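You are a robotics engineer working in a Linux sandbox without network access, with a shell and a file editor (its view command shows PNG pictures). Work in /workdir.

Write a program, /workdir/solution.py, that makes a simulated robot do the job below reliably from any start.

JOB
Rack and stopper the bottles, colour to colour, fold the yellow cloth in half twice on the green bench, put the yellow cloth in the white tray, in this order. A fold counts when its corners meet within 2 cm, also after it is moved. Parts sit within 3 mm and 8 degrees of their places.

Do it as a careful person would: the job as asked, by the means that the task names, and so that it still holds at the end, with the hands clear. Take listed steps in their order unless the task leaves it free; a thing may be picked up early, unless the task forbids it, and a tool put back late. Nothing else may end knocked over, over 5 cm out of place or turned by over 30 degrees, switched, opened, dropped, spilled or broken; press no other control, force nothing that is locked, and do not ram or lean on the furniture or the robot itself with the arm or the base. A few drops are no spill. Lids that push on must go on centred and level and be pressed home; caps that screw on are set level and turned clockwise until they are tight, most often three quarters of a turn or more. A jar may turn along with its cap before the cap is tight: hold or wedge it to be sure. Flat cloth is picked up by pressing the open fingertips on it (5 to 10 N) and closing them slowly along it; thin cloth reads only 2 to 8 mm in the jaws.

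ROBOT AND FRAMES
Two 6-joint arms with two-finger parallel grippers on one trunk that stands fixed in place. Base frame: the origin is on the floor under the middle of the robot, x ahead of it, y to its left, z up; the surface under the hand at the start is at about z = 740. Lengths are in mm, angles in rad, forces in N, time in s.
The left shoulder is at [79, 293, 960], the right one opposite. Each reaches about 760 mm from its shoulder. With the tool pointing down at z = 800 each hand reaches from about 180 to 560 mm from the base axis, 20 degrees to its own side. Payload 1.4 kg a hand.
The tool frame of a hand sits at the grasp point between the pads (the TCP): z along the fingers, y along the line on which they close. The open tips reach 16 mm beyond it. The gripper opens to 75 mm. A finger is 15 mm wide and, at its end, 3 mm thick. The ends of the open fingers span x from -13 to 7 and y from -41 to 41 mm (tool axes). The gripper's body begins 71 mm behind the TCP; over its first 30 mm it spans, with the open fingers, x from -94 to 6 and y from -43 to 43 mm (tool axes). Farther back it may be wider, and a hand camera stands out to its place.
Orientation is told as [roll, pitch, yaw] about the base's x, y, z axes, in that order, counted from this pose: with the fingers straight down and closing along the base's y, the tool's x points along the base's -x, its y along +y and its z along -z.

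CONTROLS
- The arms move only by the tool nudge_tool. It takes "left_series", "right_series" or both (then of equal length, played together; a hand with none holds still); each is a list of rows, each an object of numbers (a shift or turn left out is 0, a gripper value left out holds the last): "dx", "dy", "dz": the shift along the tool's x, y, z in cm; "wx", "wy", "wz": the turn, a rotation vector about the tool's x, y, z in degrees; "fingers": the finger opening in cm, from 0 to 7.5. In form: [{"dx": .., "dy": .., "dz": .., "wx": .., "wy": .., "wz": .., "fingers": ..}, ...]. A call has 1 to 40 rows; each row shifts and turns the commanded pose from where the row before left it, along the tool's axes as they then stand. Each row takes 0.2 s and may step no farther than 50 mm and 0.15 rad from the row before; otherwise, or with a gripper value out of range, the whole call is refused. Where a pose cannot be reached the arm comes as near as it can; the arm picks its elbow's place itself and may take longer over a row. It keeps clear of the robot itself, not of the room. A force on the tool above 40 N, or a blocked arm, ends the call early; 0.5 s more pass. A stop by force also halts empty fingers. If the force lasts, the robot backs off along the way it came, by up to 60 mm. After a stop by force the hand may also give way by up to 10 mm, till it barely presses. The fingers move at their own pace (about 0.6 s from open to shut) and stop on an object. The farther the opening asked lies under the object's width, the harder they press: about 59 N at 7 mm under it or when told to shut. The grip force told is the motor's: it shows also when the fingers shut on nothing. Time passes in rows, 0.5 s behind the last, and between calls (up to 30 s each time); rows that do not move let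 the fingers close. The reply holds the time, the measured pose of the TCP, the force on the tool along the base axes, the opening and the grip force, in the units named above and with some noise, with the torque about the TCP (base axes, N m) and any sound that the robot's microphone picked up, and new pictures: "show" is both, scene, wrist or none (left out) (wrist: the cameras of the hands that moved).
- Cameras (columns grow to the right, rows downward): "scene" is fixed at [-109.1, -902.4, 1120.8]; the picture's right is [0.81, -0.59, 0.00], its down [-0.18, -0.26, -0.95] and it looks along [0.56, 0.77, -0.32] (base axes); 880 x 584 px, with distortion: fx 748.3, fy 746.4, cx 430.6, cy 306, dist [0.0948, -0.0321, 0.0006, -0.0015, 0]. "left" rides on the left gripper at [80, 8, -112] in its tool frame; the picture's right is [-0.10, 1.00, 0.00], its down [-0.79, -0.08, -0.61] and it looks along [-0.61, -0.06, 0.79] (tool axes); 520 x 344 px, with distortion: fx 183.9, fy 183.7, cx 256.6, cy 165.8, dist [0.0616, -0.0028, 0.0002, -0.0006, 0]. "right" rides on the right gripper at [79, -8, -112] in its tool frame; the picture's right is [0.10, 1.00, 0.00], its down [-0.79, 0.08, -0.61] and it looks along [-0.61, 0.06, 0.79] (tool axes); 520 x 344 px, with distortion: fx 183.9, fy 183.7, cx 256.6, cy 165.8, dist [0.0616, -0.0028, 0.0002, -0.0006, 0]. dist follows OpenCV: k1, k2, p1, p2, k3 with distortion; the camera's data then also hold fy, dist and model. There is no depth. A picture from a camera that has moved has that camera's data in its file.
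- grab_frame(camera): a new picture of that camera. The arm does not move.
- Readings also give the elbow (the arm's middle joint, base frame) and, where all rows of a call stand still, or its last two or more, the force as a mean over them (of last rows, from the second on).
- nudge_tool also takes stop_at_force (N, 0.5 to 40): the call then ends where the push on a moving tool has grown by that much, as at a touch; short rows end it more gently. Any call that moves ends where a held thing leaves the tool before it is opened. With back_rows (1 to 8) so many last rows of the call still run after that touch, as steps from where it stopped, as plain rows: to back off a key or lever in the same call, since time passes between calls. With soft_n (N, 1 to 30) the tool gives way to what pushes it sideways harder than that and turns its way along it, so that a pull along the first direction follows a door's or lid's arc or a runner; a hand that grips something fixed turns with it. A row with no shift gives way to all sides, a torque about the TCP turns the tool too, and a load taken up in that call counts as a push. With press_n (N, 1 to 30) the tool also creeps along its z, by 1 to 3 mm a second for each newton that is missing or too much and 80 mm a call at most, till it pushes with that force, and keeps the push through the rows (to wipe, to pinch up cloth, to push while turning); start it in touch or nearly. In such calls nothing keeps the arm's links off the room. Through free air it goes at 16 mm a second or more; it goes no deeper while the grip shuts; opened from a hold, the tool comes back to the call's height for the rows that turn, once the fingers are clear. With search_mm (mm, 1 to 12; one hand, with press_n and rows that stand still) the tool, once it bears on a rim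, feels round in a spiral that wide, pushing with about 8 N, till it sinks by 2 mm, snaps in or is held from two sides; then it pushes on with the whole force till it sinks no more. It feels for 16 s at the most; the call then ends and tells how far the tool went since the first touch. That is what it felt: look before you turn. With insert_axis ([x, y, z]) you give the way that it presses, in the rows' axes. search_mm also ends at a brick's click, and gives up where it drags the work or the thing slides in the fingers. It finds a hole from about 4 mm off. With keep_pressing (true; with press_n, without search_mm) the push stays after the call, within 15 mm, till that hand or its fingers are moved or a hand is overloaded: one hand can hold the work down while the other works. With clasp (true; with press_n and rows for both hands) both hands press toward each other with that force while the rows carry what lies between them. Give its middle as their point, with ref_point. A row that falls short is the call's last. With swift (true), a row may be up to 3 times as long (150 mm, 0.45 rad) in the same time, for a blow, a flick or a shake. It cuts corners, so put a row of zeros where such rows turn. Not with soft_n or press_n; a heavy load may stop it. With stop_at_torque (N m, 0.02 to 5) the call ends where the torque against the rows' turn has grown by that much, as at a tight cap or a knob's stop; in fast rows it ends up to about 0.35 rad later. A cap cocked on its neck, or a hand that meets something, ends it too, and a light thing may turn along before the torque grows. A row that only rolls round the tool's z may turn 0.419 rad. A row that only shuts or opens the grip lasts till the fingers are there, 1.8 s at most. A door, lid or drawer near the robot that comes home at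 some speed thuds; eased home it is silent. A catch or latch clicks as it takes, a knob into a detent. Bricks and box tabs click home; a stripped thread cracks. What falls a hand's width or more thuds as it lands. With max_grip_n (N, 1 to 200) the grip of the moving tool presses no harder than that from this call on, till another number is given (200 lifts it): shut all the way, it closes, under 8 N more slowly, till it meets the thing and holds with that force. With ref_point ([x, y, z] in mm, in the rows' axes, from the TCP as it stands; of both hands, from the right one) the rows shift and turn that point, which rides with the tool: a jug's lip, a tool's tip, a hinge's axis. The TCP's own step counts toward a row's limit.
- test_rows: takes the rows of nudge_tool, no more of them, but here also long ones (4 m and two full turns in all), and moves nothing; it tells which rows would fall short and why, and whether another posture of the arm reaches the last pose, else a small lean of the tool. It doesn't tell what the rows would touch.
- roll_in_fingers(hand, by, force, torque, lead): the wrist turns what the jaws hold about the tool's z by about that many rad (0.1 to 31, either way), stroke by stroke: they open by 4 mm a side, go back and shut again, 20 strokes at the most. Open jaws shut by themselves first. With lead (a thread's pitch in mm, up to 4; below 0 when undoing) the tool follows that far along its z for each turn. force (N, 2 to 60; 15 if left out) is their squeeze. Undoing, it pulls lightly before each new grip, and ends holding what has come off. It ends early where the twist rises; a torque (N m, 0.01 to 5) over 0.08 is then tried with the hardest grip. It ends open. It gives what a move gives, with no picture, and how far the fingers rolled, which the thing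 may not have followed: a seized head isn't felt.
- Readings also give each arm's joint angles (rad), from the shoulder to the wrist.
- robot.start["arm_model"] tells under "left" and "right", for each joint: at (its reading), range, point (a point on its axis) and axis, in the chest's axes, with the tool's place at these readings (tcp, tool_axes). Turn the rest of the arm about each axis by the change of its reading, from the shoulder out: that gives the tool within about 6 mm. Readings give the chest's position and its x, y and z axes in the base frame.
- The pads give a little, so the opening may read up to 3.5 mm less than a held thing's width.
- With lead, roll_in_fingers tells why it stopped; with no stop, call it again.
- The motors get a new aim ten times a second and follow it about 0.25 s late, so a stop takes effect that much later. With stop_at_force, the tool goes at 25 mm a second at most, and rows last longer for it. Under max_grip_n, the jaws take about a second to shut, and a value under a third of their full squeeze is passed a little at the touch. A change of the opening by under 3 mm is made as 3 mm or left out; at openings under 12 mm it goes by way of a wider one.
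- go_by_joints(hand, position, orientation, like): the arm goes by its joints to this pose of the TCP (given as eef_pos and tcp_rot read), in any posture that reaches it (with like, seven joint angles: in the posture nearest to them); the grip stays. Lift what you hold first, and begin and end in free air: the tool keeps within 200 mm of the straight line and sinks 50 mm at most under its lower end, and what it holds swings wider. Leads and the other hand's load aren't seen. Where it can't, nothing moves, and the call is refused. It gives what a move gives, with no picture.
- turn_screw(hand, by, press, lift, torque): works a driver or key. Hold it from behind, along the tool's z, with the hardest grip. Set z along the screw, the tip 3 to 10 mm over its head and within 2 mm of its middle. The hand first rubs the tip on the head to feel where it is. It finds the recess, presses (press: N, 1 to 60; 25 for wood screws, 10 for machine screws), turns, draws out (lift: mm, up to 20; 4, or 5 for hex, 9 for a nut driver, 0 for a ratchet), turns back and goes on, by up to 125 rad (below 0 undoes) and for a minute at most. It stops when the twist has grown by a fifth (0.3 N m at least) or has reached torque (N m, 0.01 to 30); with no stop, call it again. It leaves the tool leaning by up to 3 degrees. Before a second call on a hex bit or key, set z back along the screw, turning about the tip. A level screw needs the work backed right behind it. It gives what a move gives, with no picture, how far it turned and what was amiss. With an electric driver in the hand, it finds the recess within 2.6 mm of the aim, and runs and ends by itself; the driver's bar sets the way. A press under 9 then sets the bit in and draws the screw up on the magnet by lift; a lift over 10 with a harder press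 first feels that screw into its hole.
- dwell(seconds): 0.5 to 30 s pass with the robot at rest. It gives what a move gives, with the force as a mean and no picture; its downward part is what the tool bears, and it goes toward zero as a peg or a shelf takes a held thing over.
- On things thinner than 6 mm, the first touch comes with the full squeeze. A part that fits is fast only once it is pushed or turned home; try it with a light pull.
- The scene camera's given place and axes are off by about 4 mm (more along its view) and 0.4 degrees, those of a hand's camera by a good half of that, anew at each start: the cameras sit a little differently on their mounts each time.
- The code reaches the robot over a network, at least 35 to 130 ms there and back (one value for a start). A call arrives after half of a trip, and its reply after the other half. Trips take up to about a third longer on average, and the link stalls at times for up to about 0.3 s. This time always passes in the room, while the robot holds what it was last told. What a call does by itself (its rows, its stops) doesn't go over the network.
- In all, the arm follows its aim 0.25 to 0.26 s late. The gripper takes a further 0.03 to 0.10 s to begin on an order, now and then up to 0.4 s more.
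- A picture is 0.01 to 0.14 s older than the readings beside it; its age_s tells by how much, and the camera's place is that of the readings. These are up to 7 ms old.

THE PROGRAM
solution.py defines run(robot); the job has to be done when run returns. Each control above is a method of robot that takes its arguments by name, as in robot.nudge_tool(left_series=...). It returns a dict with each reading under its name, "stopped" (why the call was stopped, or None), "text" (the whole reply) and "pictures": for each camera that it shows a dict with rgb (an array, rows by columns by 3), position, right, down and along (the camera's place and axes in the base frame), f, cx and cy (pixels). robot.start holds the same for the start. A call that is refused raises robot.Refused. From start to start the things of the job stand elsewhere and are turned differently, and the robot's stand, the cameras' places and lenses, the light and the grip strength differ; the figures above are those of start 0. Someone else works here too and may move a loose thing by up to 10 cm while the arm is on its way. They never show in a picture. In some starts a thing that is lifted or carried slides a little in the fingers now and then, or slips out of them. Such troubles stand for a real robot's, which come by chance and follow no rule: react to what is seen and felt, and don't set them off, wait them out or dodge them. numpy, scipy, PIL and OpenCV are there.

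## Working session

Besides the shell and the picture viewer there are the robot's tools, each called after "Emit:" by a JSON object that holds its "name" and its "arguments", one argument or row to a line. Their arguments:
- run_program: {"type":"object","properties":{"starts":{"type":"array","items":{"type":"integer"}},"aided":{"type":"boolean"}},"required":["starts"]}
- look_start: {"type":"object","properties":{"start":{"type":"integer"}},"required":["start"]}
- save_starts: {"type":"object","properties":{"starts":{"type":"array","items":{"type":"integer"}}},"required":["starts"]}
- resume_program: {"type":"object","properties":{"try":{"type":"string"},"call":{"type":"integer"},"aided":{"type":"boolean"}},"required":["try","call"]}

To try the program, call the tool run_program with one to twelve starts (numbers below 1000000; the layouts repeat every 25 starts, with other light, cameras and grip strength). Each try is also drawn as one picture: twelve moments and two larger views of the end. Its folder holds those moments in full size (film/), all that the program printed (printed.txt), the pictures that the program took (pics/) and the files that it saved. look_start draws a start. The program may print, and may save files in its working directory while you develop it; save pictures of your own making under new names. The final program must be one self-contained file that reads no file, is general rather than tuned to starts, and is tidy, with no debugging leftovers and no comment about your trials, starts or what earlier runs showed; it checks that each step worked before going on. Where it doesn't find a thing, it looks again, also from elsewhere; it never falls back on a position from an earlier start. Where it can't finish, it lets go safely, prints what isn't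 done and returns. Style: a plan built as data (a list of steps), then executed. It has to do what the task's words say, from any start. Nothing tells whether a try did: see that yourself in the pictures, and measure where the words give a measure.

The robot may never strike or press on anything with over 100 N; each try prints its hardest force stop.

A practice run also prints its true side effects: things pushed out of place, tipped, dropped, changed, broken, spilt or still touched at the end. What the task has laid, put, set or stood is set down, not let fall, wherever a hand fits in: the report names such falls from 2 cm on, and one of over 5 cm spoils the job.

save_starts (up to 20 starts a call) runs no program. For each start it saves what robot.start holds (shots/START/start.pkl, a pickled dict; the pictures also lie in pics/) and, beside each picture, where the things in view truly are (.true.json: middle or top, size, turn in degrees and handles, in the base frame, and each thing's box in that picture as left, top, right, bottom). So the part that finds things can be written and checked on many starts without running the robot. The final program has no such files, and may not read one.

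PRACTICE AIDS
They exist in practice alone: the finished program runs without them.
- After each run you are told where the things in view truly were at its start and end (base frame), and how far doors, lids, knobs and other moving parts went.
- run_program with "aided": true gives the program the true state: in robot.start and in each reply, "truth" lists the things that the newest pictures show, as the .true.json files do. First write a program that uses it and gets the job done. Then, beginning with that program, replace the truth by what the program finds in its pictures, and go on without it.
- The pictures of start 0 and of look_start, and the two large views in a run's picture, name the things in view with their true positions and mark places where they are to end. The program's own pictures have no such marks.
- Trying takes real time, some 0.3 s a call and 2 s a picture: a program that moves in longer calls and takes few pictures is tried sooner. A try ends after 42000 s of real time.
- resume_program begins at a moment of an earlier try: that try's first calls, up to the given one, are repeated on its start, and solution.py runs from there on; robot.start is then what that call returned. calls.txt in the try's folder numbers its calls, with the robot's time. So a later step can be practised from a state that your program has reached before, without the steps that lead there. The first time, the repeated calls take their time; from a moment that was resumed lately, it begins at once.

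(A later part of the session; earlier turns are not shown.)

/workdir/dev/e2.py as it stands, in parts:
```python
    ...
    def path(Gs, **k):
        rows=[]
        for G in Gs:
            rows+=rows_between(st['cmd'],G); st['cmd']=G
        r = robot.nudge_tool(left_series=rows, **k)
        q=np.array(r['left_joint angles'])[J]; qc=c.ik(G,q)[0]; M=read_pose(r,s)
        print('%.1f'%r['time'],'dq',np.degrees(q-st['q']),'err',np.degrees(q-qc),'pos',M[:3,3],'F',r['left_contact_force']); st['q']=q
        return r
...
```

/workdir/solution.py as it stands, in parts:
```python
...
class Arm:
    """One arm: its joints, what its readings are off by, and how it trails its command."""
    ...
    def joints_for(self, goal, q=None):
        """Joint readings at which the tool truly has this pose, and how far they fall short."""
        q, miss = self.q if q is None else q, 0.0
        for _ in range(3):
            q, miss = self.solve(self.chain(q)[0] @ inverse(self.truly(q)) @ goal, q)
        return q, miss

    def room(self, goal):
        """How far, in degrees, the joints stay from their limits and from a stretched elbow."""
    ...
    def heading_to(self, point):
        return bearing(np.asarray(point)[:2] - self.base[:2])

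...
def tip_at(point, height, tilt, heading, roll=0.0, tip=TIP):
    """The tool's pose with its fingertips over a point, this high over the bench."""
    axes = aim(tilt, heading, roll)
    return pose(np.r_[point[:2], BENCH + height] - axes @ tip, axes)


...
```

```bash
cd /workdir/dev; cat m1_base.py m4_motion.py m7_plan.py
```

```text
"""Rack and stopper three bottles, fold a cloth twice and lay it in a tray."""
from contextlib import suppress
from typing import Callable, NamedTuple

import cv2
import numpy as np
from scipy.ndimage import gaussian_filter1d, map_coordinates
from scipy.spatial.transform import Rotation

BENCH = 740.0
UP = np.array([0.0, 0.0, 1.0])
FINGERS_DOWN = np.diag([-1.0, 1.0, -1.0])
SIDES = ("left", "right")
COLOURS = ("red", "blue", "black")


class Trouble(Exception):
    """A step did not work out."""


# ---------------------------------------------------------------- geometry

def turn(vector):
    return cv2.Rodrigues(np.array(vector, float))[0]


def turn_of(matrix):
    return Rotation.from_matrix(matrix).as_rotvec()


def pose(position, axes=np.eye(3)):
    frame = np.eye(4)
    frame[:3, :3], frame[:3, 3] = axes, position
    return frame


def inverse(frame):
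    return pose(-frame[:3, :3].T @ frame[:3, 3], frame[:3, :3].T)


def apply(frame, points):
    return np.asarray(points, float) @ frame[:3, :3].T + frame[:3, 3]


def shifted(frame, shift, rotation=(0, 0, 0)):
    """The frame moved, and turned about its own origin, in the outer axes."""
    return pose(frame[:3, 3] + shift, turn(rotation) @ frame[:3, :3])


def gap(a, b):
    """Shift and turn that lead from frame a to frame b."""
    return np.r_[b[:3, 3] - a[:3, 3], turn_of(b[:3, :3] @ a[:3, :3].T)]


def unit(vectors):
    return vectors / np.maximum(np.linalg.norm(vectors, axis=-1, keepdims=True), 1e-9)


def bearing(vector):
    return float(np.degrees(np.arctan2(vector[1], vector[0])))


def aim(tilt, heading, roll=0.0):
    """Tool axes with the fingers leaning toward a heading and, by roll, to its left; they close across it."""
    return Rotation.from_euler("yxz", [-tilt, roll, heading], degrees=True).as_matrix() @ FINGERS_DOWN


def toward(heading):
    return np.array([np.cos(np.radians(heading)), np.sin(np.radians(heading))])


def circle(radius, height, angles):
    return np.c_[radius * np.cos(angles), radius * np.sin(angles), np.full(len(angles), height)]


def line(a, b, step=30.0, rows=None):
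    """Poses from a to b, about a step apart, that ease in and out."""
    way = gap(a, b)
    length = max(np.linalg.norm(way[:3]), 300 * np.linalg.norm(way[3:]))
    rows = rows or int(np.ceil(1.3 * length / step)) + 1
    time = np.arange(1, rows + 1) / rows
    share = 0.4 * time + 0.6 * time * time * (3 - 2 * time)
    return [shifted(a, s * way[:3], s * way[3:]) for s in share]


# ---------------------------------------------------------------- arms

class Arm:
    """One arm: its joints, what its readings are off by, and how it trails its command."""

    JOINTS = [0, 1, 3, 4, 5, 6]
    OFFSET, SAG, BASE, SLACK, MOUNT = slice(0, 6), slice(6, 9), slice(9, 15), slice(15, 21), slice(21, 27)
    SPREAD = np.r_[np.radians([1.5, 2, 2, 4, 2.5, 2.5]), np.radians([0.7, 0.7, 0.7]),
                   5, 5, 6, np.radians([0.7, 0.7, 0.3]),
                   1.2, 1.2, 1.2, np.radians([0.3, 0.3, 0.3]),
                   1.5, 1.5, 1.5, np.radians([0.2, 0.2, 0.2])]
    STIFFNESS = np.array([80e3, 80e3, 80e3, 40e3, 10e3, 10e3])
    FRICTION = np.radians([0.28, 0.75, 0.75, 0.55, 0.35, 0.35])

    def __init__(self, side, start):
        model = start["arm_model"][side]
        chest = pose(start["chest position"], np.array(start["chest axes"]).T)
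        self.side = side
        self.home = np.array(model["at"])[self.JOINTS]
        self.range = np.array(model["range"])[self.JOINTS]
        self.points = apply(chest, np.array(model["point"])[self.JOINTS])
        self.axes = unit(np.array(model["axis"])[self.JOINTS] @ chest[:3, :3].T)
        self.tool = chest @ pose(model["tcp"], Rotation.from_matrix(np.array(model["tool_axes"]).T).as_matrix())
        self.base = self.points[0]
        self.error = np.zeros(len(self.SPREAD))
        # The readings are nearly right in position in the middle of the reach, whatever the joints' offsets.
        middle = pose(self.base + [400, 0, -100], FINGERS_DOWN)
        self.trim = np.c_[self.jacobian(self.solve(middle, self.home)[0])[1][:3],
                          np.cross(np.eye(3), middle[:3, 3] - self.base).T]
        self.lag = np.array([-self.FRICTION, self.FRICTION])
        self.take(start)
        self.command = self.accepted = self.read
        self.lead = np.zeros(6)
        self.adrift = False
        self.push = self.push_wanted = 0.0
        self.load = None

    def take(self, reply):
        side = self.side
        self.q = np.array(reply[side + "_joint angles"])[self.JOINTS]
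        self.read = pose(reply[side + "_eef_pos"],
                         Rotation.from_euler("xyz", reply[side + "_tcp_rot"]).as_matrix() @ FINGERS_DOWN)
        self.q = self.solve(self.read, self.q)[0]
        self.width = reply[side + "_grip_width"]
        self.force = np.array(reply[side + "_contact_force"])

    def chain(self, q):
        """The tool's pose at these joint angles, and each joint's point and axis."""
        frame, points, axes = np.eye(4), [], []
        for point, axis, angle in zip(self.points, self.axes, q - self.home):
            points.append(frame[:3, :3] @ point + frame[:3, 3])
            axes.append(frame[:3, :3] @ axis)
            rotation = turn(axis * angle)
            frame = frame @ pose(point - rotation @ point, rotation)
        return frame @ self.tool, np.array(points), np.array(axes)

    def jacobian(self, q):
        tool, points, axes = self.chain(q)
        return tool, np.vstack([np.cross(axes, tool[:3, 3] - points).T, axes.T])

    def solve(self, goal, q):
        """Joint angles that read as this pose, and how far they fall short."""
        weight = np.array([1, 1, 1, 200, 200, 200])
        for _ in range(40):
            tool, jacobian = self.jacobian(q)
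            miss = gap(tool, goal) * weight
            if np.linalg.norm(miss) < 0.02:
                break
            jacobian = jacobian * weight[:, None]
            change = jacobian.T @ np.linalg.solve(jacobian @ jacobian.T + 20 * np.eye(6), miss)
            q = np.clip(q + change * min(1, 0.3 / np.abs(change).max()), *self.range.T)
        return q, np.linalg.norm(miss)

    def truly(self, q, error=None):
        """Where the tool truly is when the joints read q."""
        error = self.error if error is None else error
        tool, points, _ = self.chain(q)
        outward = unit((points[3] - self.base) * [1, 1, 0])
        levers = np.array([(points[3] - points[1]) / 400, (points[2] - points[3]) / 250,
                           (points[3] - tool[:3, 3]) / 150]) @ outward
        sag = np.r_[0, levers * error[self.SAG], 0, 0]
        tool = self.chain(q + error[self.OFFSET] + sag)[0]
        base, slack = error[self.BASE], error[self.SLACK]
        trim = self.trim @ np.r_[error[self.OFFSET], base[3:]]
        tool = pose(self.base + base[:3] - trim, turn(base[3:])) @ pose(-self.base) @ tool
        return shifted(tool, slack[:3], slack[3:])

    @property
    def pose(self):
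        return self.truly(self.q)

    def joints_for(self, goal, q=None):
        """Joint readings at which the tool truly has this pose, and how far they fall short."""
        q, miss = self.q if q is None else q, 0.0
        for _ in range(3):
            q, miss = self.solve(self.chain(q)[0] @ inverse(self.truly(q)) @ goal, q)
        return q, miss

    def room(self, goal):
        """How far, in degrees, the joints stay from their limits and from a stretched elbow."""
        seed = self.home.copy()
        seed[0] = self.axes[0, 2] * np.radians(self.heading_to(goal[:3, 3]))
        q, miss = self.joints_for(goal, seed)
        if miss > 1:
            return -miss
        return float(np.degrees(min(np.min(q - self.range[:, 0]), np.min(self.range[:, 1] - q), q[2] - 0.35)))

    def heading_to(self, point):
        return bearing(np.asarray(point)[:2] - self.base[:2])

    def rows_to(self, postures, leads):
        """Rows for nudge_tool that command these postures, with the push changing evenly to the one wanted."""
        rows, command = [], self.command
        pushes = np.linspace(self.push, self.push_wanted, len(postures) + 1)[1:]
        self.push = self.push_wanted
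        for q, lead, push in zip(postures, leads, pushes):
            goal = self.chain(q + lead - push * self.jacobian(q)[1][2] / self.STIFFNESS)[0]
            step = inverse(command) @ goal
            shift, rotation = step[:3, 3], turn_of(step[:3, :3])
            excess = max(np.linalg.norm(shift) / 49, np.linalg.norm(rotation) / 0.147, 1)
            shift, rotation = shift / excess, rotation / excess
            command = command @ pose(shift, turn(rotation))
            rows.append(dict(zip(("dx", "dy", "dz", "wx", "wy", "wz"),
                                 map(float, np.r_[shift / 10, np.degrees(rotation)]))))
        self.command = command
        return rows

    def plan(self, path):
        """Postures along a path, each with the lead that makes up for the joints' friction."""
        postures, leads, q, lead = [], [], self.q, self.lead
        for goal in path:
            last, (q, miss) = q, self.joints_for(goal, q)
            if miss > 2 or q[2] < min(0.45, last[2]):
                raise Trouble(f"the {self.side} arm cannot reach {goal[:3, 3].round()}")
            share = np.minimum(np.abs(q - last) / np.radians(0.15), 1)
            lead = lead + share * (np.where(q > last, self.lag[1], self.lag[0]) - lead)
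            postures.append(q)
            leads.append(lead)
        return postures, leads

    def stretch(self):
        """How far each joint's command lies beyond its reading."""
        return self.solve(self.command, self.q)[0] - self.q

    def learn(self, motion):
        """Note how the joints trailed in a free move that ended with this motion."""
        if self.adrift:
            self.command, self.adrift = self.chain(self.q + self.lead)[0], False
        stretch = self.stretch()
        for joint in np.flatnonzero(np.abs(motion) > np.radians(0.4)):
            way = int(motion[joint] > 0)
            change = np.clip(stretch[joint] - self.lag[way, joint], -0.012, 0.012)
            self.lag[way, joint] += 0.5 * change
            self.lag[1 - way, joint] += 0.15 * change


# ---------------------------------------------------------------- moving and looking

class Cell:
    """The robot with its two arms and what it knows of the bench."""

    def __init__(self, robot):
        self.robot = robot
        self.arms = {side: Arm(side, robot.start) for side in SIDES}
        self.left, self.right = self.arms["left"], self.arms["right"]
        self.world = World(self.arms)
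        self.reply = robot.start

    def send(self, rows, **options):
        """Play the rows of each arm to their end."""
        try:
            self.reply = self.robot.nudge_tool(**{arm.side + "_series": series for arm, series in rows.items()},
                                               **options)
        except self.robot.Refused as refusal:
            for arm in rows:
                arm.command = arm.accepted
            raise Trouble(f"a move was refused ({refusal})") from refusal
        for arm in self.arms.values():
            arm.take(self.reply)
        astray = any(np.linalg.norm(gap(arm.read, arm.command)[:3]) > 60 + 3 * arm.push for arm in rows)
        failure = self.reply["stopped"] or (astray or "out of reach" in self.reply["text"]) and "a move fell short"
        for arm in rows:
            if failure:
                arm.command, arm.lead, arm.adrift = arm.read, np.zeros(6), True
                arm.push = arm.push_wanted = 0.0
            arm.accepted = arm.command
        if failure:
            raise Trouble(failure)

    def glide(self, paths, fingers=None, free=True, **options):
        """Lead the tools along paths of equal length, one pose to a row."""
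        plans = {arm: arm.plan(path) for arm, path in paths.items()}
        starts = {arm: arm.q for arm in paths}
        count = len(next(iter(paths.values())))
        for first in range(0, count, 40):
            rows = {}
            for arm, (postures, leads) in plans.items():
                rows[arm] = arm.rows_to(postures[first:first + 40], leads[first:first + 40])
                arm.lead = leads[first + len(rows[arm]) - 1]
                if fingers is not None:
                    rows[arm][0]["fingers"] = fingers / 10
            self.send(rows, **options)
        for arm, (postures, _) in plans.items():
            if free:
                arm.learn(postures[-1] - (postures[-4] if count > 3 else starts[arm]))

    def move_both(self, goals, step=30.0, rows=None, **options):
        rows = rows or max(len(line(arm.pose, goal, step)) for arm, goal in goals.items())
        self.glide({arm: line(arm.pose, goal, rows=rows) for arm, goal in goals.items()}, **options)

    def park(self, *arms):
        """Lift these hands and take them to their own sides, out of the way."""
        for arm in arms:
            self.rise(arm, BENCH + 170)
        self.move_both({arm: pose([arm.base[0] + 250, 1.05 * arm.base[1], BENCH + 200], aim(15, 0)) for arm in arms},
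                       step=40, fingers=75)

    def move(self, arm, *goals, step=30.0, **options):
        path = [arm.pose]
        for goal in goals:
            path += line(path[-1], goal, step)
        self.glide({arm: path[1:]}, **options)

    def land(self, arm, goal, lift=18.0):
        """Come down on a pose by the same way every time, so that the joints trail alike."""
        aside = 5 * np.cross(UP, unit((goal[:3, 3] - arm.base) * [1, 1, 0]))
        self.move(arm, shifted(goal, UP * lift + aside), shifted(goal, UP * lift * 0.6), goal, step=9, free=False)
        self.steady(arm)

    def steady(self, arm):
        """Take the strain off the joints, so that they do not creep on."""
        arm.lead = arm.lag.mean(0)
        self.send({arm: arm.rows_to([arm.q], [arm.lead])})

    def grip(self, arms, opening, rows=2, **options):
        self.send({arm: [{"fingers": opening / 10}] + [{}] * rows for arm in arms}, **options)

    def look(self, arm, kinds=("ring", "bottle", "stopper")):
        return self.look_both([arm], kinds)[0]

    def look_both(self, arms, kinds):
        self.send({arm: [{}] for arm in arms}, show="wrist")
        return [self.world.observe(arm, self.reply["pictures"][arm.side], kinds) for arm in arms]

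    def push(self, arms, force):
        """Press down with this force from where the tools are."""
        for arm in arms:
            arm.push_wanted = force
        count = 3 + int(max(abs(force - arm.push) for arm in arms) / 4)
        self.send({arm: arm.rows_to([arm.q] * count, [arm.lead] * count) for arm in arms})

    def trace(self, stations, step=10.0, **options):
        """Lead the tools at an even pace through stations, each a pose for every arm."""
        paths = {arm: [arm.pose] for arm in stations[0]}
        for station in stations:
            ways = {arm: gap(paths[arm][-1], goal) for arm, goal in station.items()}
            length = max(max(np.linalg.norm(way[:3]), 200 * np.linalg.norm(way[3:])) for way in ways.values())
            shares = np.linspace(0, 1, max(2, int(np.ceil(length / step))) + 1)[1:]
            for arm, way in ways.items():
                paths[arm] += [shifted(paths[arm][-1], share * way[:3], share * way[3:]) for share in shares]
        self.glide({arm: path[1:] for arm, path in paths.items()}, **options)

    def rise(self, arm, height, **options):
        """Go up to this height of the tool, if it is lower; at full reach, draw back on the way."""
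        goal = shifted(arm.pose, UP * (height - arm.pose[2, 3]))
        if arm.pose[2, 3] < height - 3:
            outward = unit((goal[:3, 3] - arm.base) * [1, 1, 0])
            for _ in range(8):
                if arm.room(goal) < 10:
                    goal = shifted(goal, -5 * outward, 0.06 * np.cross(outward, UP))
            self.move(arm, goal, **options)


# ---------------------------------------------------------------- the job

class Step(NamedTuple):
    name: str
    act: Callable
    check: Callable
    about: tuple = ()
    tries: int = 4


def check_parts_found(cell):
    if not all(thing.known for thing in parts(cell.world)):
        raise Trouble("not all parts were found")


PLAN = [
    Step("find the rack, the bottles and the stoppers", find_parts, check_parts_found, tries=2),
    *[Step(f"rack the {colour} bottle", fit, check_fit, (f"{colour} bottle",), 6) for colour in COLOURS],
    *[Step(f"stopper the {colour} bottle", fit, check_fit, (f"{colour} stopper",), 6) for colour in COLOURS],
    Step("find the cloth and the tray", find_cloth_and_tray, check_flat, tries=2),
    Step("fold the cloth in half", fold_lengthwise, check_halved),
    Step("fold the cloth in half again", fold_across, check_quartered),
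    Step("put the cloth in the white tray", lay_in_tray, check_in_tray),
]


def let_go(cell):
    """Set down what the fingers hold, open them and lift the hands clear."""
    for arm in cell.arms.values():
        if arm.push:
            cell.push([arm], 0)
    arm = cell.left
    if arm.load and fits(arm, arm.load.thing):
        set_down(cell)
    if arm.load:
        thing, fallen = arm.load.thing, np.r_[held_foot(arm)[:2], BENCH + TRAY_FLOOR]
        arm.load, thing.held = None, False
        cell.world.unseat(thing)
        cell.world.put(thing, fallen, 15, 2.0)
    for arm in cell.arms.values():
        if arm.pose[2, 3] < BENCH + 165:
            cell.grip([arm], min(arm.width + 22, 75))
            cell.rise(arm, BENCH + 170, step=15)


def attempt(cell, action, step):
    """Run a step's action or its check; after trouble, say so and let go. True if there was none."""
    try:
        action(cell, *step.about)
        return True
    except Trouble as trouble:
        print(f"Trying to {step.name}: {trouble}.")
    for _ in range(3):
        with suppress(Trouble):
            let_go(cell)
            break
    return False


def carry_out(cell, step):
    """Do a step until its check finds it done; True if it is."""
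    for _ in range(step.tries):
        attempt(cell, step.act, step)
        if attempt(cell, step.check, step):
            return True
    return False


def run(robot):
    cell, left_to_do = Cell(robot), list(PLAN)
    while left_to_do and carry_out(cell, left_to_do[0]):
        left_to_do.pop(0)
    with suppress(Trouble):
        cell.park(cell.left, cell.right)
    print("Not done: " + "; ".join(step.name for step in left_to_do) + "." if left_to_do else "The job is done.")
```

```bash
cd /workdir/dev; cat hooks.py c1.py c3.py g4.py g5.py g6.py g3.py; cat build.sh h.sh m.sh last.sh c.sh s.sh
```

```text
# ---- development only
import pickle, time, copy, sys, traceback, json
np.set_printoptions(suppress=True, linewidth=220, precision=1)
LOG = []; T0 = time.time()
def _caller():
    f = sys._getframe(2); names = []
    while f and len(names) < 5:
        n = f.f_code.co_name
        if n not in ('send', 'glide', '_send', '<listcomp>', 'run', 'main', '_observe') and not n.startswith('_'): names.append('%s:%d' % (n, f.f_lineno) if names else n)
        if n == 'run': break
        f = f.f_back
    return '<'.join(names[:3])
PAR = globals().get('PAR', {}); TRUE = {}; VERBOSE = [True]
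def truth_list(r):
    t = r.get('truth') or []
    if isinstance(t, dict): t = [x for v in t.values() for x in (v if isinstance(v, list) else [v])]
    return [x for x in t if isinstance(x, dict) and 'name' in x]
def true_corners():
    t = TRUE['cloth']; return np.array(t['own_corners'], float)
def spread():
    if 'cloth' not in TRUE: return ''
    C = true_corners(); return 'at %s rel %s FAR %.0f' % (C[3].astype(int), str((C - C[3])[:3].astype(int).tolist()).replace(' ', ''), max(np.linalg.norm(a - b) for a in C for b in C))
def rel(arm, thing=None):
    thing = thing or (arm.load and arm.load.thing)
    if not thing or 'bottle rack' not in TRUE: return ''
    t = TRUE.get(thing.colour + (' density bottle' if thing.kind == 'bottle' else ' stopper'))
    if t is None: return ''
    if thing.kind == 'bottle':
        r = TRUE['bottle rack']; a = np.radians(r['yaw'] + 90); k = ['black', 'blue', 'red'].index(thing.colour) - 1
        to = np.array(r['centre']) + turn([0, 0, a]) @ [5, 72 * k, 13]
    else: to = np.array(TRUE[thing.colour + ' density bottle']['centre']) + [0, 0, 39]
    return 'TRUE %s tilt %s' % (to - np.r_[t['centre'][:2], t['foot_top_z'][0]], t.get('tilt'))
def snap(cell, *arms):
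    cell.send({arm: [{}] for arm in arms}, show='both'); freeze(cell)
_send0 = Cell.send
NCALL = [0]
def _send(self, rows, **o):
    NCALL[0] += 1
    failed = None
    try: _send0(self, rows, **o)
    except Trouble as t: failed = t; print('TROUBLE', str(t)[:150])
    r = self.reply
    s = '#%d %.0fs %s' % (NCALL[0], r['time'], _caller())
    for a in rows:
        z = a.pose[:3, 2]
        s += ' %s%s t%.0f w%.1f F%s' % (a.side[0].upper(), a.pose[:3, 3], np.degrees(np.arccos(-z[2])), a.width, a.force.round())
        if a.load: s += ' foot%s' % held_foot(a)
    if r['stopped']: s += ' STOPPED ' + str(r['stopped'])
    extra = [l for l in r['text'].split('\n') if not l.startswith(('left_', 'right_', 'time', 'chest', 'left joints', 'right joints'))]
    print(s, ' | '.join(extra)[:300])
    for t in truth_list(r):
        old = TRUE.get(t['name']); TRUE[t['name']] = t
        if old and 'centre' in t and t['name'] != 'yellow cloth' and not any(a.load and a.load.thing.name == t['name'].replace('density ', '') for a in self.arms.values()):
            if np.linalg.norm(np.subtract(t['centre'], old['centre'])) > 2.5: print('   MOVED', t['name'], old['centre'], t['centre'], t.get('yaw'), t.get('tilt'))
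    for t in truth_list(r):
        if t['name'] == 'yellow cloth':
            TRUE['cloth'] = t
            key = 'own_corners'
            line_ = '   CLOTH %s %s' % (np.array(t[key]).round().astype(int).tolist(), {k: v for k, v in t.items() if k not in (key, 'name', 'box', 'boxes', 'seen in')} if VERBOSE[0] else '')
            if line_ != TRUE.get('last'): print(line_[:600])
            TRUE['last'] = line_; VERBOSE[0] = False; break
    LOG.append(('send', NCALL[0], {k: v for k, v in r.items() if k != 'pictures'}, {a.side: (a.pose, a.command) for a in self.arms.values()}, r.get('pictures', {}) if o.get('show') == 'both' else {}))
    freeze(self)
    if failed: raise failed
Cell.send = _send
_observe0 = World.observe
def _all(o): return dict(o.things, **{c.name: c for c in o.corners})
def _plain(o):
    return dict(extra=(o.cloth_edge, o.flat_size, o.cloth_rim), state=o.state.copy(), cover=o.cover.copy(), mounted=[a.side for a in o.mounted], last={a.side: v for a, v in o.last.items()},
        things={n: {k: (v.name if isinstance(v, Thing) else copy.deepcopy(v)) for k, v in vars(t).items() if k != 'place'} for n, t in _all(o).items()},
        arms={s: dict(q=a.q, read=a.read, width=a.width, load=a.load and (a.load.thing.name, a.load.frame.copy(), a.load.cover.copy())) for s, a in o.arms.items()})
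def _observe(self, arm, picture, *a, **k):
    LOG.append(('look', NCALL[0], arm.side, picture, _plain(self), a))
    before = arm.pose; v = _observe0(self, arm, picture, *a, **k); g = gap(before, arm.pose)
    print('   seen', ''.join('X' if t.seen else '.' for t in self.things.values()), ' '.join(('%s%s' % ('*' * c.seen, (c.foot - [0, 0, BENCH]).round().astype(int))) if c.known else '-' for c in self.corners) if a and 'corner' in a[0] else '', 'corr', g[:3], np.degrees(g[3:]),
          ('load %s%s %s ax %s' % (arm.load.seen, ' SLID' * arm.load.slid, arm.load.frame[:3, 3], np.degrees((arm.pose @ arm.load.frame)[:2, 2]))) if arm.load else '')
    return v
World.observe = _observe
FROZEN = {}
def freeze(cell):
    d = _plain(cell.world)
    d['armvars'] = {s: copy.deepcopy({k: v for k, v in vars(a).items() if k not in ('error', 'load')}) for s, a in cell.arms.items()}
    d['true'] = dict(TRUE); d['n'] = NCALL[0]
    FROZEN[NCALL[0]] = d
def thaw(robot):
    import base64, zlib
    p, start = pickle.loads(zlib.decompress(base64.b64decode(SNAPSHOT)))
    class R0: pass
    r0 = R0(); r0.start = start; cell = Cell(r0); cell.robot = robot; cell.reply = robot.start; W = cell.world; arms = cell.arms
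    W.cloth_edge, W.flat_size, W.cloth_rim = (*p['extra'], None)[:3]
    W.state[:] = p['state']; W.cover = p['cover'].copy(); W.mounted = {arms[s] for s in p['mounted']}; W.last = {arms[s]: v for s, v in p['last'].items()}
    for n, d in p['things'].items():
        for k, v in d.items(): setattr(_all(W)[n], k, W[v] if k in ('seat', 'guest') and v else v)
    for s, a in arms.items():
        vars(a).update(p['armvars'][s]); d = p['arms'][s]
        if d['load']: a.load = Load(W[d['load'][0]], d['load'][1].copy()); a.load.cover = d['load'][2].copy()
    TRUE.update(p['true']); NCALL[0] = p['n']; LOG[0] = ('start', 0, start)
    return cell
for _name in ('glide', 'grip', 'look_both'):
    def _wrap(f):
        def _g(self, *a, **k):
            freeze(self); r = f(self, *a, **k); freeze(self); return r
        return _g
    setattr(Cell, _name, _wrap(getattr(Cell, _name)))
def _after(name, say):
    f = globals()[name]
    def _g(cell, *a, **k):
        try: return f(cell, *a, **k)
        finally:
            try: say(cell, *a)
            except Exception as e: print('hook', name, repr(e)[:60])
    globals()[name] = _g
    PLAN[:] = [s._replace(check=_g) if s.check is f else s for s in PLAN]
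_after('check_halved', lambda c: print('RESULT half', cloth_size(c.world), cloth_heading(c.world), spread()))
_after('check_quartered', lambda c: print('RESULT quarter', [0], bearing(c.world.cloth[1] - c.world.cloth[0]), spread()))
_after('check_in_tray', lambda c: print('RESULT end', spread()))
_after('scoop', lambda c, *a: print('RESULT scoop', c.right.width, spread()))
_after('check_fit', lambda c, n: print('RESULT released', n, c.world[n].seen, c.world[n].foot - c.world[n].seat.foot, rel(c.left, c.world[n])))
_shut0 = shut_on_cloth
def shut_on_cloth(cell, arms):
    second = sys._getframe(1).f_code.co_name == 'fold_across' and 'cloth' in TRUE
    if second: t0 = true_corners(); print('RESULT inset', (t0[:, :2] - tip_of(cell.right)[:2]).round().tolist())
    _shut0(cell, arms)
    if second: print('RESULT pinch 2 [[0]]', cell.right.width, 10, 'true', (true_corners() - t0)[:, :2].round().astype(int).tolist())
    else: print('RESULT shut', [a.width for a in arms])
_carry0 = carry_out
def carry_out(cell, step):
    print('=====', step.name); return _carry0(cell, step)
def go_on(cell, first, last=None):
    for step in PLAN[first:last]:
        if not carry_out(cell, step): print('FAILED'); return
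def run(robot):
    LOG.append(('start', 0, robot.start))
    try: main(robot)
    except Exception: traceback.print_exc(file=sys.stdout)
    finally:
        pickle.dump(LOG, open('log.pkl', 'wb')); pickle.dump(FROZEN, open('frozen.pkl', 'wb')); print('real time %.0f' % (time.time() - T0))
        print('\n' * 3000)
def main(robot):
    cell = Cell(robot); find_parts(cell); go_on(cell, 7)
def crel(arm): return (true_corners() - tip_of(arm) * [1, 1, 0] - UP * BENCH).round().astype(int)
def js(a): return str(np.asarray(a).tolist()).replace(' ', '')
def lay_variants(cell, variants):
    arm = cell.right; point = tip_of(arm)[:2]
    for k, (name, v) in enumerate(variants):
        tilt, yaw, roll, far = v['tilt'], v.get('yaw', 0), v.get('roll', 45), v.get('far', 170); dx = v.get('dx', 0)
        try:
            up = [tip_at(point, 30, 10, 0), tip_at(point + [0, 20], 120, v.get('tent', tilt), 0, 10)] if k == 0 else [tip_at(point + [0, -45], 130, 15, yaw / 2, 25)]
            cell.trace([{arm: s} for s in up + [tip_at(point + [x, y], h, tilt, yaw, r) for x, y, h, r in ((0, 70, 198, min(30, roll)), (dx, far, 198, roll), (dx, far - 5, 188, roll))]], step=9 if k == 0 else 14)
            cell.grip([arm], 0, rows=1); hang = crel(arm)
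            skim = [tip_at(point + [0, y], h, tilt, yaw, roll) for y, h in v.get('skim', ((-45, 118),))]
            cell.trace([{arm: s} for s in skim + [tip_at(point + [0, -140], 12, 10, yaw / 2, 32)]], step=v.get('step', 9))
            print('RESULT VAR %s t%.0f hang %s w%.1f %s' % (name, tilt, js(hang[1:3]), arm.width, spread().split('rel ')[1]))
        except Trouble as t: print('RESULT VAR', name, t)
def main(robot):
    cell = Cell(robot); find_parts(cell); go_on(cell, 7, 9); world, arm = cell.world, cell.right
    cell.move(cell.left, pose([230, 480, BENCH + 200], aim(10, 30)))
    globals()['PINCH_OPENING'] = PAR.get('open', 42)
    press_on(cell, lambda: {arm: (world.cloth[1:3].mean(0) - PAR.get('hem', HEM_INSET) * toward(cloth_heading(world)), cloth_heading(world))}, {arm: 10}, 7)
    print('RESULT inset', (true_corners()[:, :2] - tip_of(arm)[:2]).round().tolist()); true0 = true_corners(); before = world.cloth
    world.forget_cloth((5, 3, 3, 5)); shut_on_cloth(cell, [arm]); cell.look(arm, ["corner"])
    print("RESULT pinch 2", (world.cloth - before)[1:3].round(1).tolist(), arm.width, 10, 'true', (true_corners() - true0)[:, :2].round().astype(int).tolist())
    cell.push([arm], 0)
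    if arm.width > 2.5: lay_variants(cell, VARIANTS)
VARIANTS = [('A', dict(x=86, yaw=15)), ('B', dict(x=98, yaw=30)), ('C', dict(x=86, yaw=8, roll=25)), ('D', dict(x=86, yaw=15, step=40)), ('E', dict(tilt=10, step=40))]
def main(robot):
    cell = thaw(robot); world, arm = cell.world, cell.right
    cell.world.forget_cloth((5, 3, 3, 5)); shut_on_cloth(cell, [arm]); cell.push([arm], 0)
    lay_variants(cell, [('%s_%s_%s' % v[:3] + ''.join('_%s%s' % (k, len(x) if k == 'skim' else x) for k, x in (v[3] if v[3:] else {}).items()), dict(tilt=v[0], yaw=v[1], roll=v[2], **(v[3] if v[3:] else {}))) for v in PAR['v']])
def main(robot):
    cell = thaw(robot); arm = cell.right
    globals().update(PAR)
    cell.push([arm], 0); cell.rise(arm, BENCH + 100, step=12); find_cloth(cell, arm)
    attempt(cell, fold_across, PLAN[9]); attempt(cell, check_quartered, PLAN[9])
def main(robot):
    cell = thaw(robot); world, arm = cell.world, cell.right
    cell.world.forget_cloth((5, 3, 3, 5)); shut_on_cloth(cell, [arm]); cell.push([arm], 0); point = tip_of(arm)[:2]
    for k, (tilt, yaw, roll) in enumerate(PAR['v']):
        up = [tip_at(point, 30, 10, 0), tip_at(point + [0, 20], 120, tilt, 0, 10)] if k == 0 else []
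        cell.trace([{arm: s} for s in up + [tip_at(point + [0, y], h, tilt, yaw, r) for y, h, r in ((70, 198, min(30, roll)), (170, 198, roll), (165, 188, roll))]], step=9 if k == 0 else 14)
        o = ['%d,%d,%d' % tuple(crel(arm)[1])]
        for s in (.25, .45, .55, .62, .69, .76, .83, .9):
            cell.trace([{arm: tip_at(point + [0, 165 - 210 * s], 188 - 70 * s, tilt, yaw, roll)}], step=9)
            c = crel(arm); o.append('%d,%d,%d' % tuple(c[1]))
            if c[1, 2] < 3 and c[1, 1] - c[0, 1] < -18: break
        print('RESULT VAR', (tilt, yaw, roll), ' '.join(o), 'd', (c[1] - c[0])[:2])
def crel(arm): return str((true_corners() - tip_of(arm) * [1, 1, 0] - UP * BENCH).round().astype(int).tolist()).replace(' ', '')
BASE = ((70, 185, 30), (135, 180, 40), (130, 160, 45), (90, 152, 45), (45, 143, 45), (0, 134, 45), (-40, 126, 45), (-135, 12, 32))
def main(robot):
    cell = thaw(robot); world, arm = cell.world, cell.right
    c0 = true_corners(); o = []
    cell.world.forget_cloth((5, 3, 3, 5))
    shut_on_cloth(cell, [arm])
    cell.look(arm, ["corner"]); d = true_corners() - c0
    o.append('top %.0f,%.0f low %.0f,%.0f w%.1f' % (d[1:3, 0].mean(), (d[1, 1] - d[2, 1]) / 2, d[[0, 3], 0].mean(), (d[0, 1] - d[3, 1]) / 2, arm.width))
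    cell.push([arm], 0); point = tip_of(arm)[:2]; tilt = PAR.get('tilt', 10)
    lay = ((0, 30, 0), (20, 120, 10)) + PAR.get('lay', BASE)
    for k, (y, h, r, *more) in enumerate(lay):
        m = more[0] if more else {}
        cell.trace([{arm: tip_at(point + [m.get('x', 0), y], h, m.get('tilt', tilt), m.get('yaw', PAR.get('yaw', 0) if k > 1 else 0), r)}], step=m.get('step', 9))
        if PAR.get('pics') and k: cell.robot.grab_frame(camera='scene')
        print("RESULT way", tip_of(arm).round(), crel(arm), arm.width)
    o.append(spread().split('rel ')[1])
    print('RESULT SUM', PAR.get('name'), ' | '.join(o))
#!/bin/bash
# build.sh final | build.sh "tail files" [run call]
cd /workdir/dev
if [ "$1" = final ]; then cat m[0-9]_*.py > ../solution.py
else (cat m[0-9]_*.py | sed 's/^def run(robot):/def main(robot):/'; cat hooks.py $1) > ../solution.py; fi
if [ -n "$2" ]; then python3 - $2 $3 >> ../solution.py <<'P'
import sys,pickle,glob,zlib,base64
d=glob.glob('/workdir/runs/%s*'%sys.argv[1])[0]; s=dict(pickle.load(open(d+'/log.pkl','rb'))[0][2]); s.pop('pictures',None)
print('SNAPSHOT = %r'%base64.b64encode(zlib.compress(pickle.dumps((pickle.load(open(d+'/frozen.pkl','rb'))[int(sys.argv[2])],s)))).decode())
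P
fi
python3 -m py_compile ../solution.py && wc -l ../solution.py; date
#!/bin/bash
# h.sh RUN_start CALL "dict args"
cd /workdir/dev; ./m.sh "${T:-g2.py}" "{0: dict($3)}" $1 $2 > /dev/null
#!/bin/bash
# m.sh "tails" "{start: dict(...), ...}"  : per-start parameters (dev only), keyed by the scene camera's place
cd /workdir/dev; python3 - "$2" > par.py <<'P'
import sys,pickle
d=eval(sys.argv[1]); T={round(float(pickle.load(open('/workdir/shots/%d/start.pkl'%n,'rb'))['pictures']['scene']['position'][0]),1):v for n,v in d.items()}
print('PAR = {}\n_run0 = run\ndef run(robot):\n    T = %r\n    if "SNAPSHOT" not in globals(): PAR.update(T[min(T, key=lambda k: abs(k - robot.start["pictures"]["scene"]["position"][0]))])\n    else: PAR.update(list(T.values())[0])\n    print("RESULT", PAR); _run0(robot)'%T)
P
./build.sh "par.py $1" $3 $4
#!/bin/bash
d=$(ls -d /workdir/runs/* | tail -1); basename $d; grep "RESULT [${1:-V}]\|Error\|Trouble\|TROUBLE" $d/printed.txt | cut -c8-${2:-150}
#!/bin/bash
# one line per start for cloth runs
python3 - "$@" <<'Q'
import sys,glob,re,numpy as np
for r in sys.argv[1:]:
  for d in sorted(glob.glob('/workdir/runs/%s*'%r), key=lambda d:int(d.split('start')[1])):
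    t=open(d+'/printed.txt').read().replace('np.float64',''); o=[d.split('/')[-1].replace('_start','/')]
    m=re.search(r'RESULT (\{.*\})',t); o.append(m.group(1).replace("'",'').replace(' ','') if m else '')
    for m in list(re.finditer(r'RESULT half.*rel \[\[(-?\d+),(-?\d+),.*?\],\[(-?\d+),(-?\d+),.*?\],\[(-?\d+),(-?\d+)',t))[:1]:
        v=list(map(int,m.groups())); o.append('f1 R%d,%d L%d,%d'%(v[2]-v[0],v[3]-v[1],v[4],v[5]))
    for m in re.finditer(r'RESULT inset (.*)',t):
        v=np.array(eval(m[1])); o.append('in%.0f,%.0f'%(v[[0,3],0].mean(),v[[0,3],1].mean()))
    for m in re.finditer(r'RESULT pinch 2 .*\]\] (\S+) (\d+) true (.*)',t):
        v=np.array(eval(m[3])); o.append('p %.0f,%.0f/%.0f,%.0f w%s'%(v[[0,3],0].mean(),(v[0,1]-v[3,1])/2,v[1:3,0].mean(),(v[1,1]-v[2,1])/2,m[1]))
    w=re.findall(r'RESULT way .* (\S+)\n',t)
    if w: o[-1]+='>'+w[-1]
    for k in ('quarter','end'):
        for m in list(re.finditer(r'RESULT %s(.*)rel (\S+) FAR (\d+)'%k,t))[:1]:
            o.append('%s %s'%(k[0].upper(),m[3])+' '+re.sub(r',-?\d+\]',']',m[2])[1:-1]+(' h%.0f'%float(re.search(r'\] (\S+) at',m[1])[1]) if k=='quarter' else ''))
    o+= [l[9:100] for l in t.split('\n') if re.search('^Trying|Error|^Not done|FAILED|MOVED',l)][:2]
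    print(' | '.join(o))
Q
#!/bin/bash
# short summary of runs
for r in "$@"; do for d in /workdir/runs/${r}*; do echo "-- $(basename $d) landings $(grep -c 'RESULT miss' $d/printed.txt) descents $(grep -c 'RESULT sunk' $d/printed.txt) out $(grep 'released.*stopper' $d/printed.txt | sed -E 's/.*(True|False) \[[^]]* ([0-9.]+) *\].*/\2/' | tr '\n' ' ') $(grep 'real time' $d/printed.txt)"
grep -E "^Trying|Error|^Not done|FAILED|MOVED|RESULT (${G:-half|pinch 2|quarter|scoop|end})" $d/printed.txt | sed 's/RESULT //; s/np.float64//g; s/\([0-9]\.[0-9]\)[0-9]*/\1/g; s/  */ /g' | cut -c1-${W:-150} | head -${N:-22}; done; done
```

```bash
cd /workdir/dev; cat t_r.py | head -30; ./build.sh final; cat > t_l.py <<'E'
import sys,pickle; sys.path.insert(0,'/workdir')
import importlib.util
spec=importlib.util.spec_from_file_location('s','/workdir/solution.py'); s=importlib.util.module_from_spec(spec); spec.loader.exec_module(s)
import numpy as np
st=pickle.load(open('/workdir/shots/0/start.pkl','rb'))
a=s.Arm('right',st)
for tilt,yaw,roll in ((26,8,40),(26,8,22),(26,15,10),(26,20,10),(26,15,15),(26,15,22),(26,8,0),(22,8,25),(22,15,20)):
    o=[]
    for y in (100,140,170,190,210):
        g=s.tip_at(np.array([392,y]),198,tilt,yaw,roll)
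        seed=a.home.copy(); seed[0]=a.axes[0,2]*np.radians(a.heading_to(g[:3,3])); q,m=a.joints_for(g,seed)
        r=np.degrees(np.minimum(q-a.range[:,0],a.range[:,1]-q))
        o.append('%d: %.0f (J%d %.0f el %.0f)'%(y,a.room(g),r.argmin(),r.min(),np.degrees(q[2])))
    print((tilt,yaw,roll),' | '.join(o))
print(np.degrees(a.range))
E
python3 t_l.py
```

```text
from dbg import *
exec(open('x_cloth.py').read())
import pickle
st=pickle.load(open('/workdir/shots/5/start.pkl','rb'))
L,R=Arm('left',st),Arm('right',st)
for j4 in (0,5.5,-5.5):
  L.error[3]=R.error[3]=np.radians(j4)
  print('J4',j4)
  for a,y,hd in ((L,-160+153,-90),(L,-60+153,-90),(L,40+153,-90),(R,40-153,90),(R,-160-153,90)):
    print(a.side,y,[[int(a.room(tip_pose([514,y],h,hd,t))) for h in (0,175)] for t in (5,10,15,20,25,30,35)])
1695 ../solution.py
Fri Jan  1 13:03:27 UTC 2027
(26, 8, 40) 100: 69 (J5 69 el 97) | 140: 66 (J5 66 el 89) | 170: 61 (J5 65 el 81) | 190: 55 (J5 63 el 75) | 210: 49 (J5 62 el 69)
(26, 8, 22) 100: 49 (J3 49 el 77) | 140: 44 (J3 44 el 64) | 170: 32 (J3 39 el 52) | 190: 20 (J3 34 el 40) | 210: -7 (J2 11 el 13)
(26, 15, 10) 100: 34 (J3 34 el 60) | 140: 19 (J3 25 el 39) | 170: -11 (J3 15 el 19) | 190: -24 (J3 16 el 19) | 210: -38 (J2 17 el 19)
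(26, 20, 10) 100: 34 (J3 34 el 60) | 140: 19 (J3 25 el 39) | 170: -10 (J3 16 el 19) | 190: -24 (J3 17 el 19) | 210: -37 (J2 17 el 19)
(26, 15, 15) 100: 40 (J3 40 el 66) | 140: 31 (J3 33 el 51) | 170: 10 (J3 24 el 30) | 190: -11 (J2 17 el 19) | 210: -24 (J2 17 el 19)
(26, 15, 22) 100: 48 (J3 48 el 75) | 140: 42 (J3 43 el 62) | 170: 30 (J3 38 el 50) | 190: 17 (J3 33 el 37) | 210: -3 (J2 21 el 23)
(26, 8, 0) 100: 15 (J3 15 el 36) | 140: -17 (J3 8 el 19) | 170: -41 (J3 9 el 19) | 190: -56 (J3 9 el 19) | 210: -70 (J3 10 el 19)
(22, 8, 25) 100: 47 (J3 47 el 75) | 140: 43 (J3 43 el 63) | 170: 30 (J3 38 el 50) | 190: 18 (J3 33 el 38) | 210: -3 (J2 17 el 19)
(22, 15, 20) 100: 39 (J3 39 el 66) | 140: 30 (J3 33 el 50) | 170: 11 (J3 24 el 31) | 190: -10 (J2 17 el 19) | 210: -23 (J2 17 el 19)
[[-148.0001551   173.00002258]
 [ -88.0000148   118.00008495]
 [   2.00019566  175.00021824]
 [ -88.0000148    88.0000148 ]
 [   2.00019566  178.00022526]
 [-118.00008495  118.00008495]]
```

```bash
cd /workdir/dev; ./last.sh V 260; ./c.sh 089
```

```text
094_start33
VAR (26, 8, 22) 93,-34,62 89,-32,43 85,-34,31 96,-10,24 97,-4,20 97,-4,17 98,3,13 98,10,7 99,14,5 d [ 2 -4]
VAR (26, 18, 30) 94,-9,63 91,-11,41 84,-20,27 82,-14,18 93,13,17 93,14,13 93,20,9 94,24,4 93,32,3 d [ 2 -4]
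VAR (22, 15, 45) 81,-11,55 80,-8,32 72,-18,17 76,-2,11 80,14,7 82,16,6 82,25,3 82,34,1 82,40,1 d [ 3 -2]
VAR (26, 20, 10) 103,-7,69 102,-6,51 101,-4,36 103,4,29 103,9,24 103,12,21 102,16,16 103,19,12 102,23,8 d [ 3 -5]
VAR (26, 8, 0) 99,4,66 101,3,50 101,-14,38 101,-10,32 103,-3,27 102,-1,21 101,4,16 103,8,11 102,13,7 d [ 1 -6]
VAR (20, 8, 22) 89,-13,59 85,-15,36 85,-13,22 85,-6,16 86,-3,12 86,4,7 87,9,4 88,16,2 89,23,1 d [ 2 -5]
VAR (32, 20, 22) 104,-23,80 94,-27,49 90,-30,35 84,-29,25 82,-25,19 65,-24,10 56,-21,4 61,-7,1 d [-42 -37]
VAR (26, 30, 22) 97,4,70 93,-5,44 82,-18,28 79,-14,19 66,-15,10 82,6,9 93,30,10 93,34,7 92,37,3 d [ 3 -7]
VAR (26, 8, 40) 83,-30,61 66,-40,34 69,-35,22 63,-32,13 55,-24,5 59,-14,1 d [-28 -31]
089/25 |  | f1 R5,-2 L4,-1 | in33,4 | p 9,21/9,22 w3.0 | Q 15 [2,-13],[5,-14],[1,0] h-13 | E 10 [3,-4],[-2,-6],[6,0]
089/26 |  | f1 R6,-2 L3,0 | in34,4 | p 10,22/10,23 w5.5 | Q 10 [-2,-8],[2,-10],[1,-1] h-17 | E 7 [4,1],[-3,1],[1,3]
089/27 |  | f1 R5,-3 L2,-1 | in36,2 | p 10,22/10,22 w5.8 | Q 8 [-3,-2],[2,-6],[0,0] h-21 | E 7 [-4,1],[-4,-1],[1,1]
089/28 |  | f1 R5,-2 L2,0 | in33,3 | p 9,21/9,22 w3.1 | Q 9 [0,-6],[3,-8],[1,0] h-15 | E 11 [6,-4],[6,-4],[8,-7]
089/30 |  | f1 R7,1 L2,2 | in40,4 | p 3,5/18,26 w2.1 | Q 179 [45,-151],[52,-109],[109,-142] h1 |  fold the cloth in half again: cannot find the corners of the cloth. |  fold the cloth in half again: cannot find the corners of the cloth.
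089/31 |  | f1 R7,-1 L2,1 | in36,2 | p 10,20/10,22 w5.3 | Q 9 [-6,-1],[0,-7],[2,-1] h-21 | E 7 [-2,-1],[-1,-2],[2,2]
089/32 |  | f1 R7,-1 L2,2 | in35,2 | p 9,18/8,20 w6.4 | Q 15 [-13,2],[-6,-2],[2,-1] h-14 | E 25 [-9,3],[-6,-3],[13,-8]
089/33 |  | f1 R3,-3 L2,-1 | in35,2 | p 10,22/10,23 w3.6 | Q 48 [-3,-3],[-40,-25],[3,-4] h-19 | E 11 [0,0],[-6,0],[4,0]
089/34 |  | f1 R9,0 L3,1 | in33,-2 | p 11,22/11,23 w4.2 | Q 12 [-7,4],[3,-3],[4,1] h-14 | E 26 [-5,-1],[2,-5],[19,-11]
089/35 |  | f1 R4,-3 L2,-1 | in36,2 | p 10,22/10,23 w5.1 | Q 10 [-1,-6],[3,-9],[3,-1] h-20 | E 6 [5,-3],[-1,-3],[2,1]
089/37 |  | f1 R7,-3 L3,0 | in36,3 | p 8,21/8,22 w3.6 | Q 48 [-5,-3],[-41,-24],[1,-2] h-20 | E 12 [-4,-3],[-7,-1],[4,0]
089/39 |  | f1 R7,-2 L4,0 | in34,4 | p 10,22/10,23 w5.9 | Q 10 [-1,-6],[4,-9],[2,0] h-16 | E 8 [-2,-2],[-3,-2],[1,3]
```

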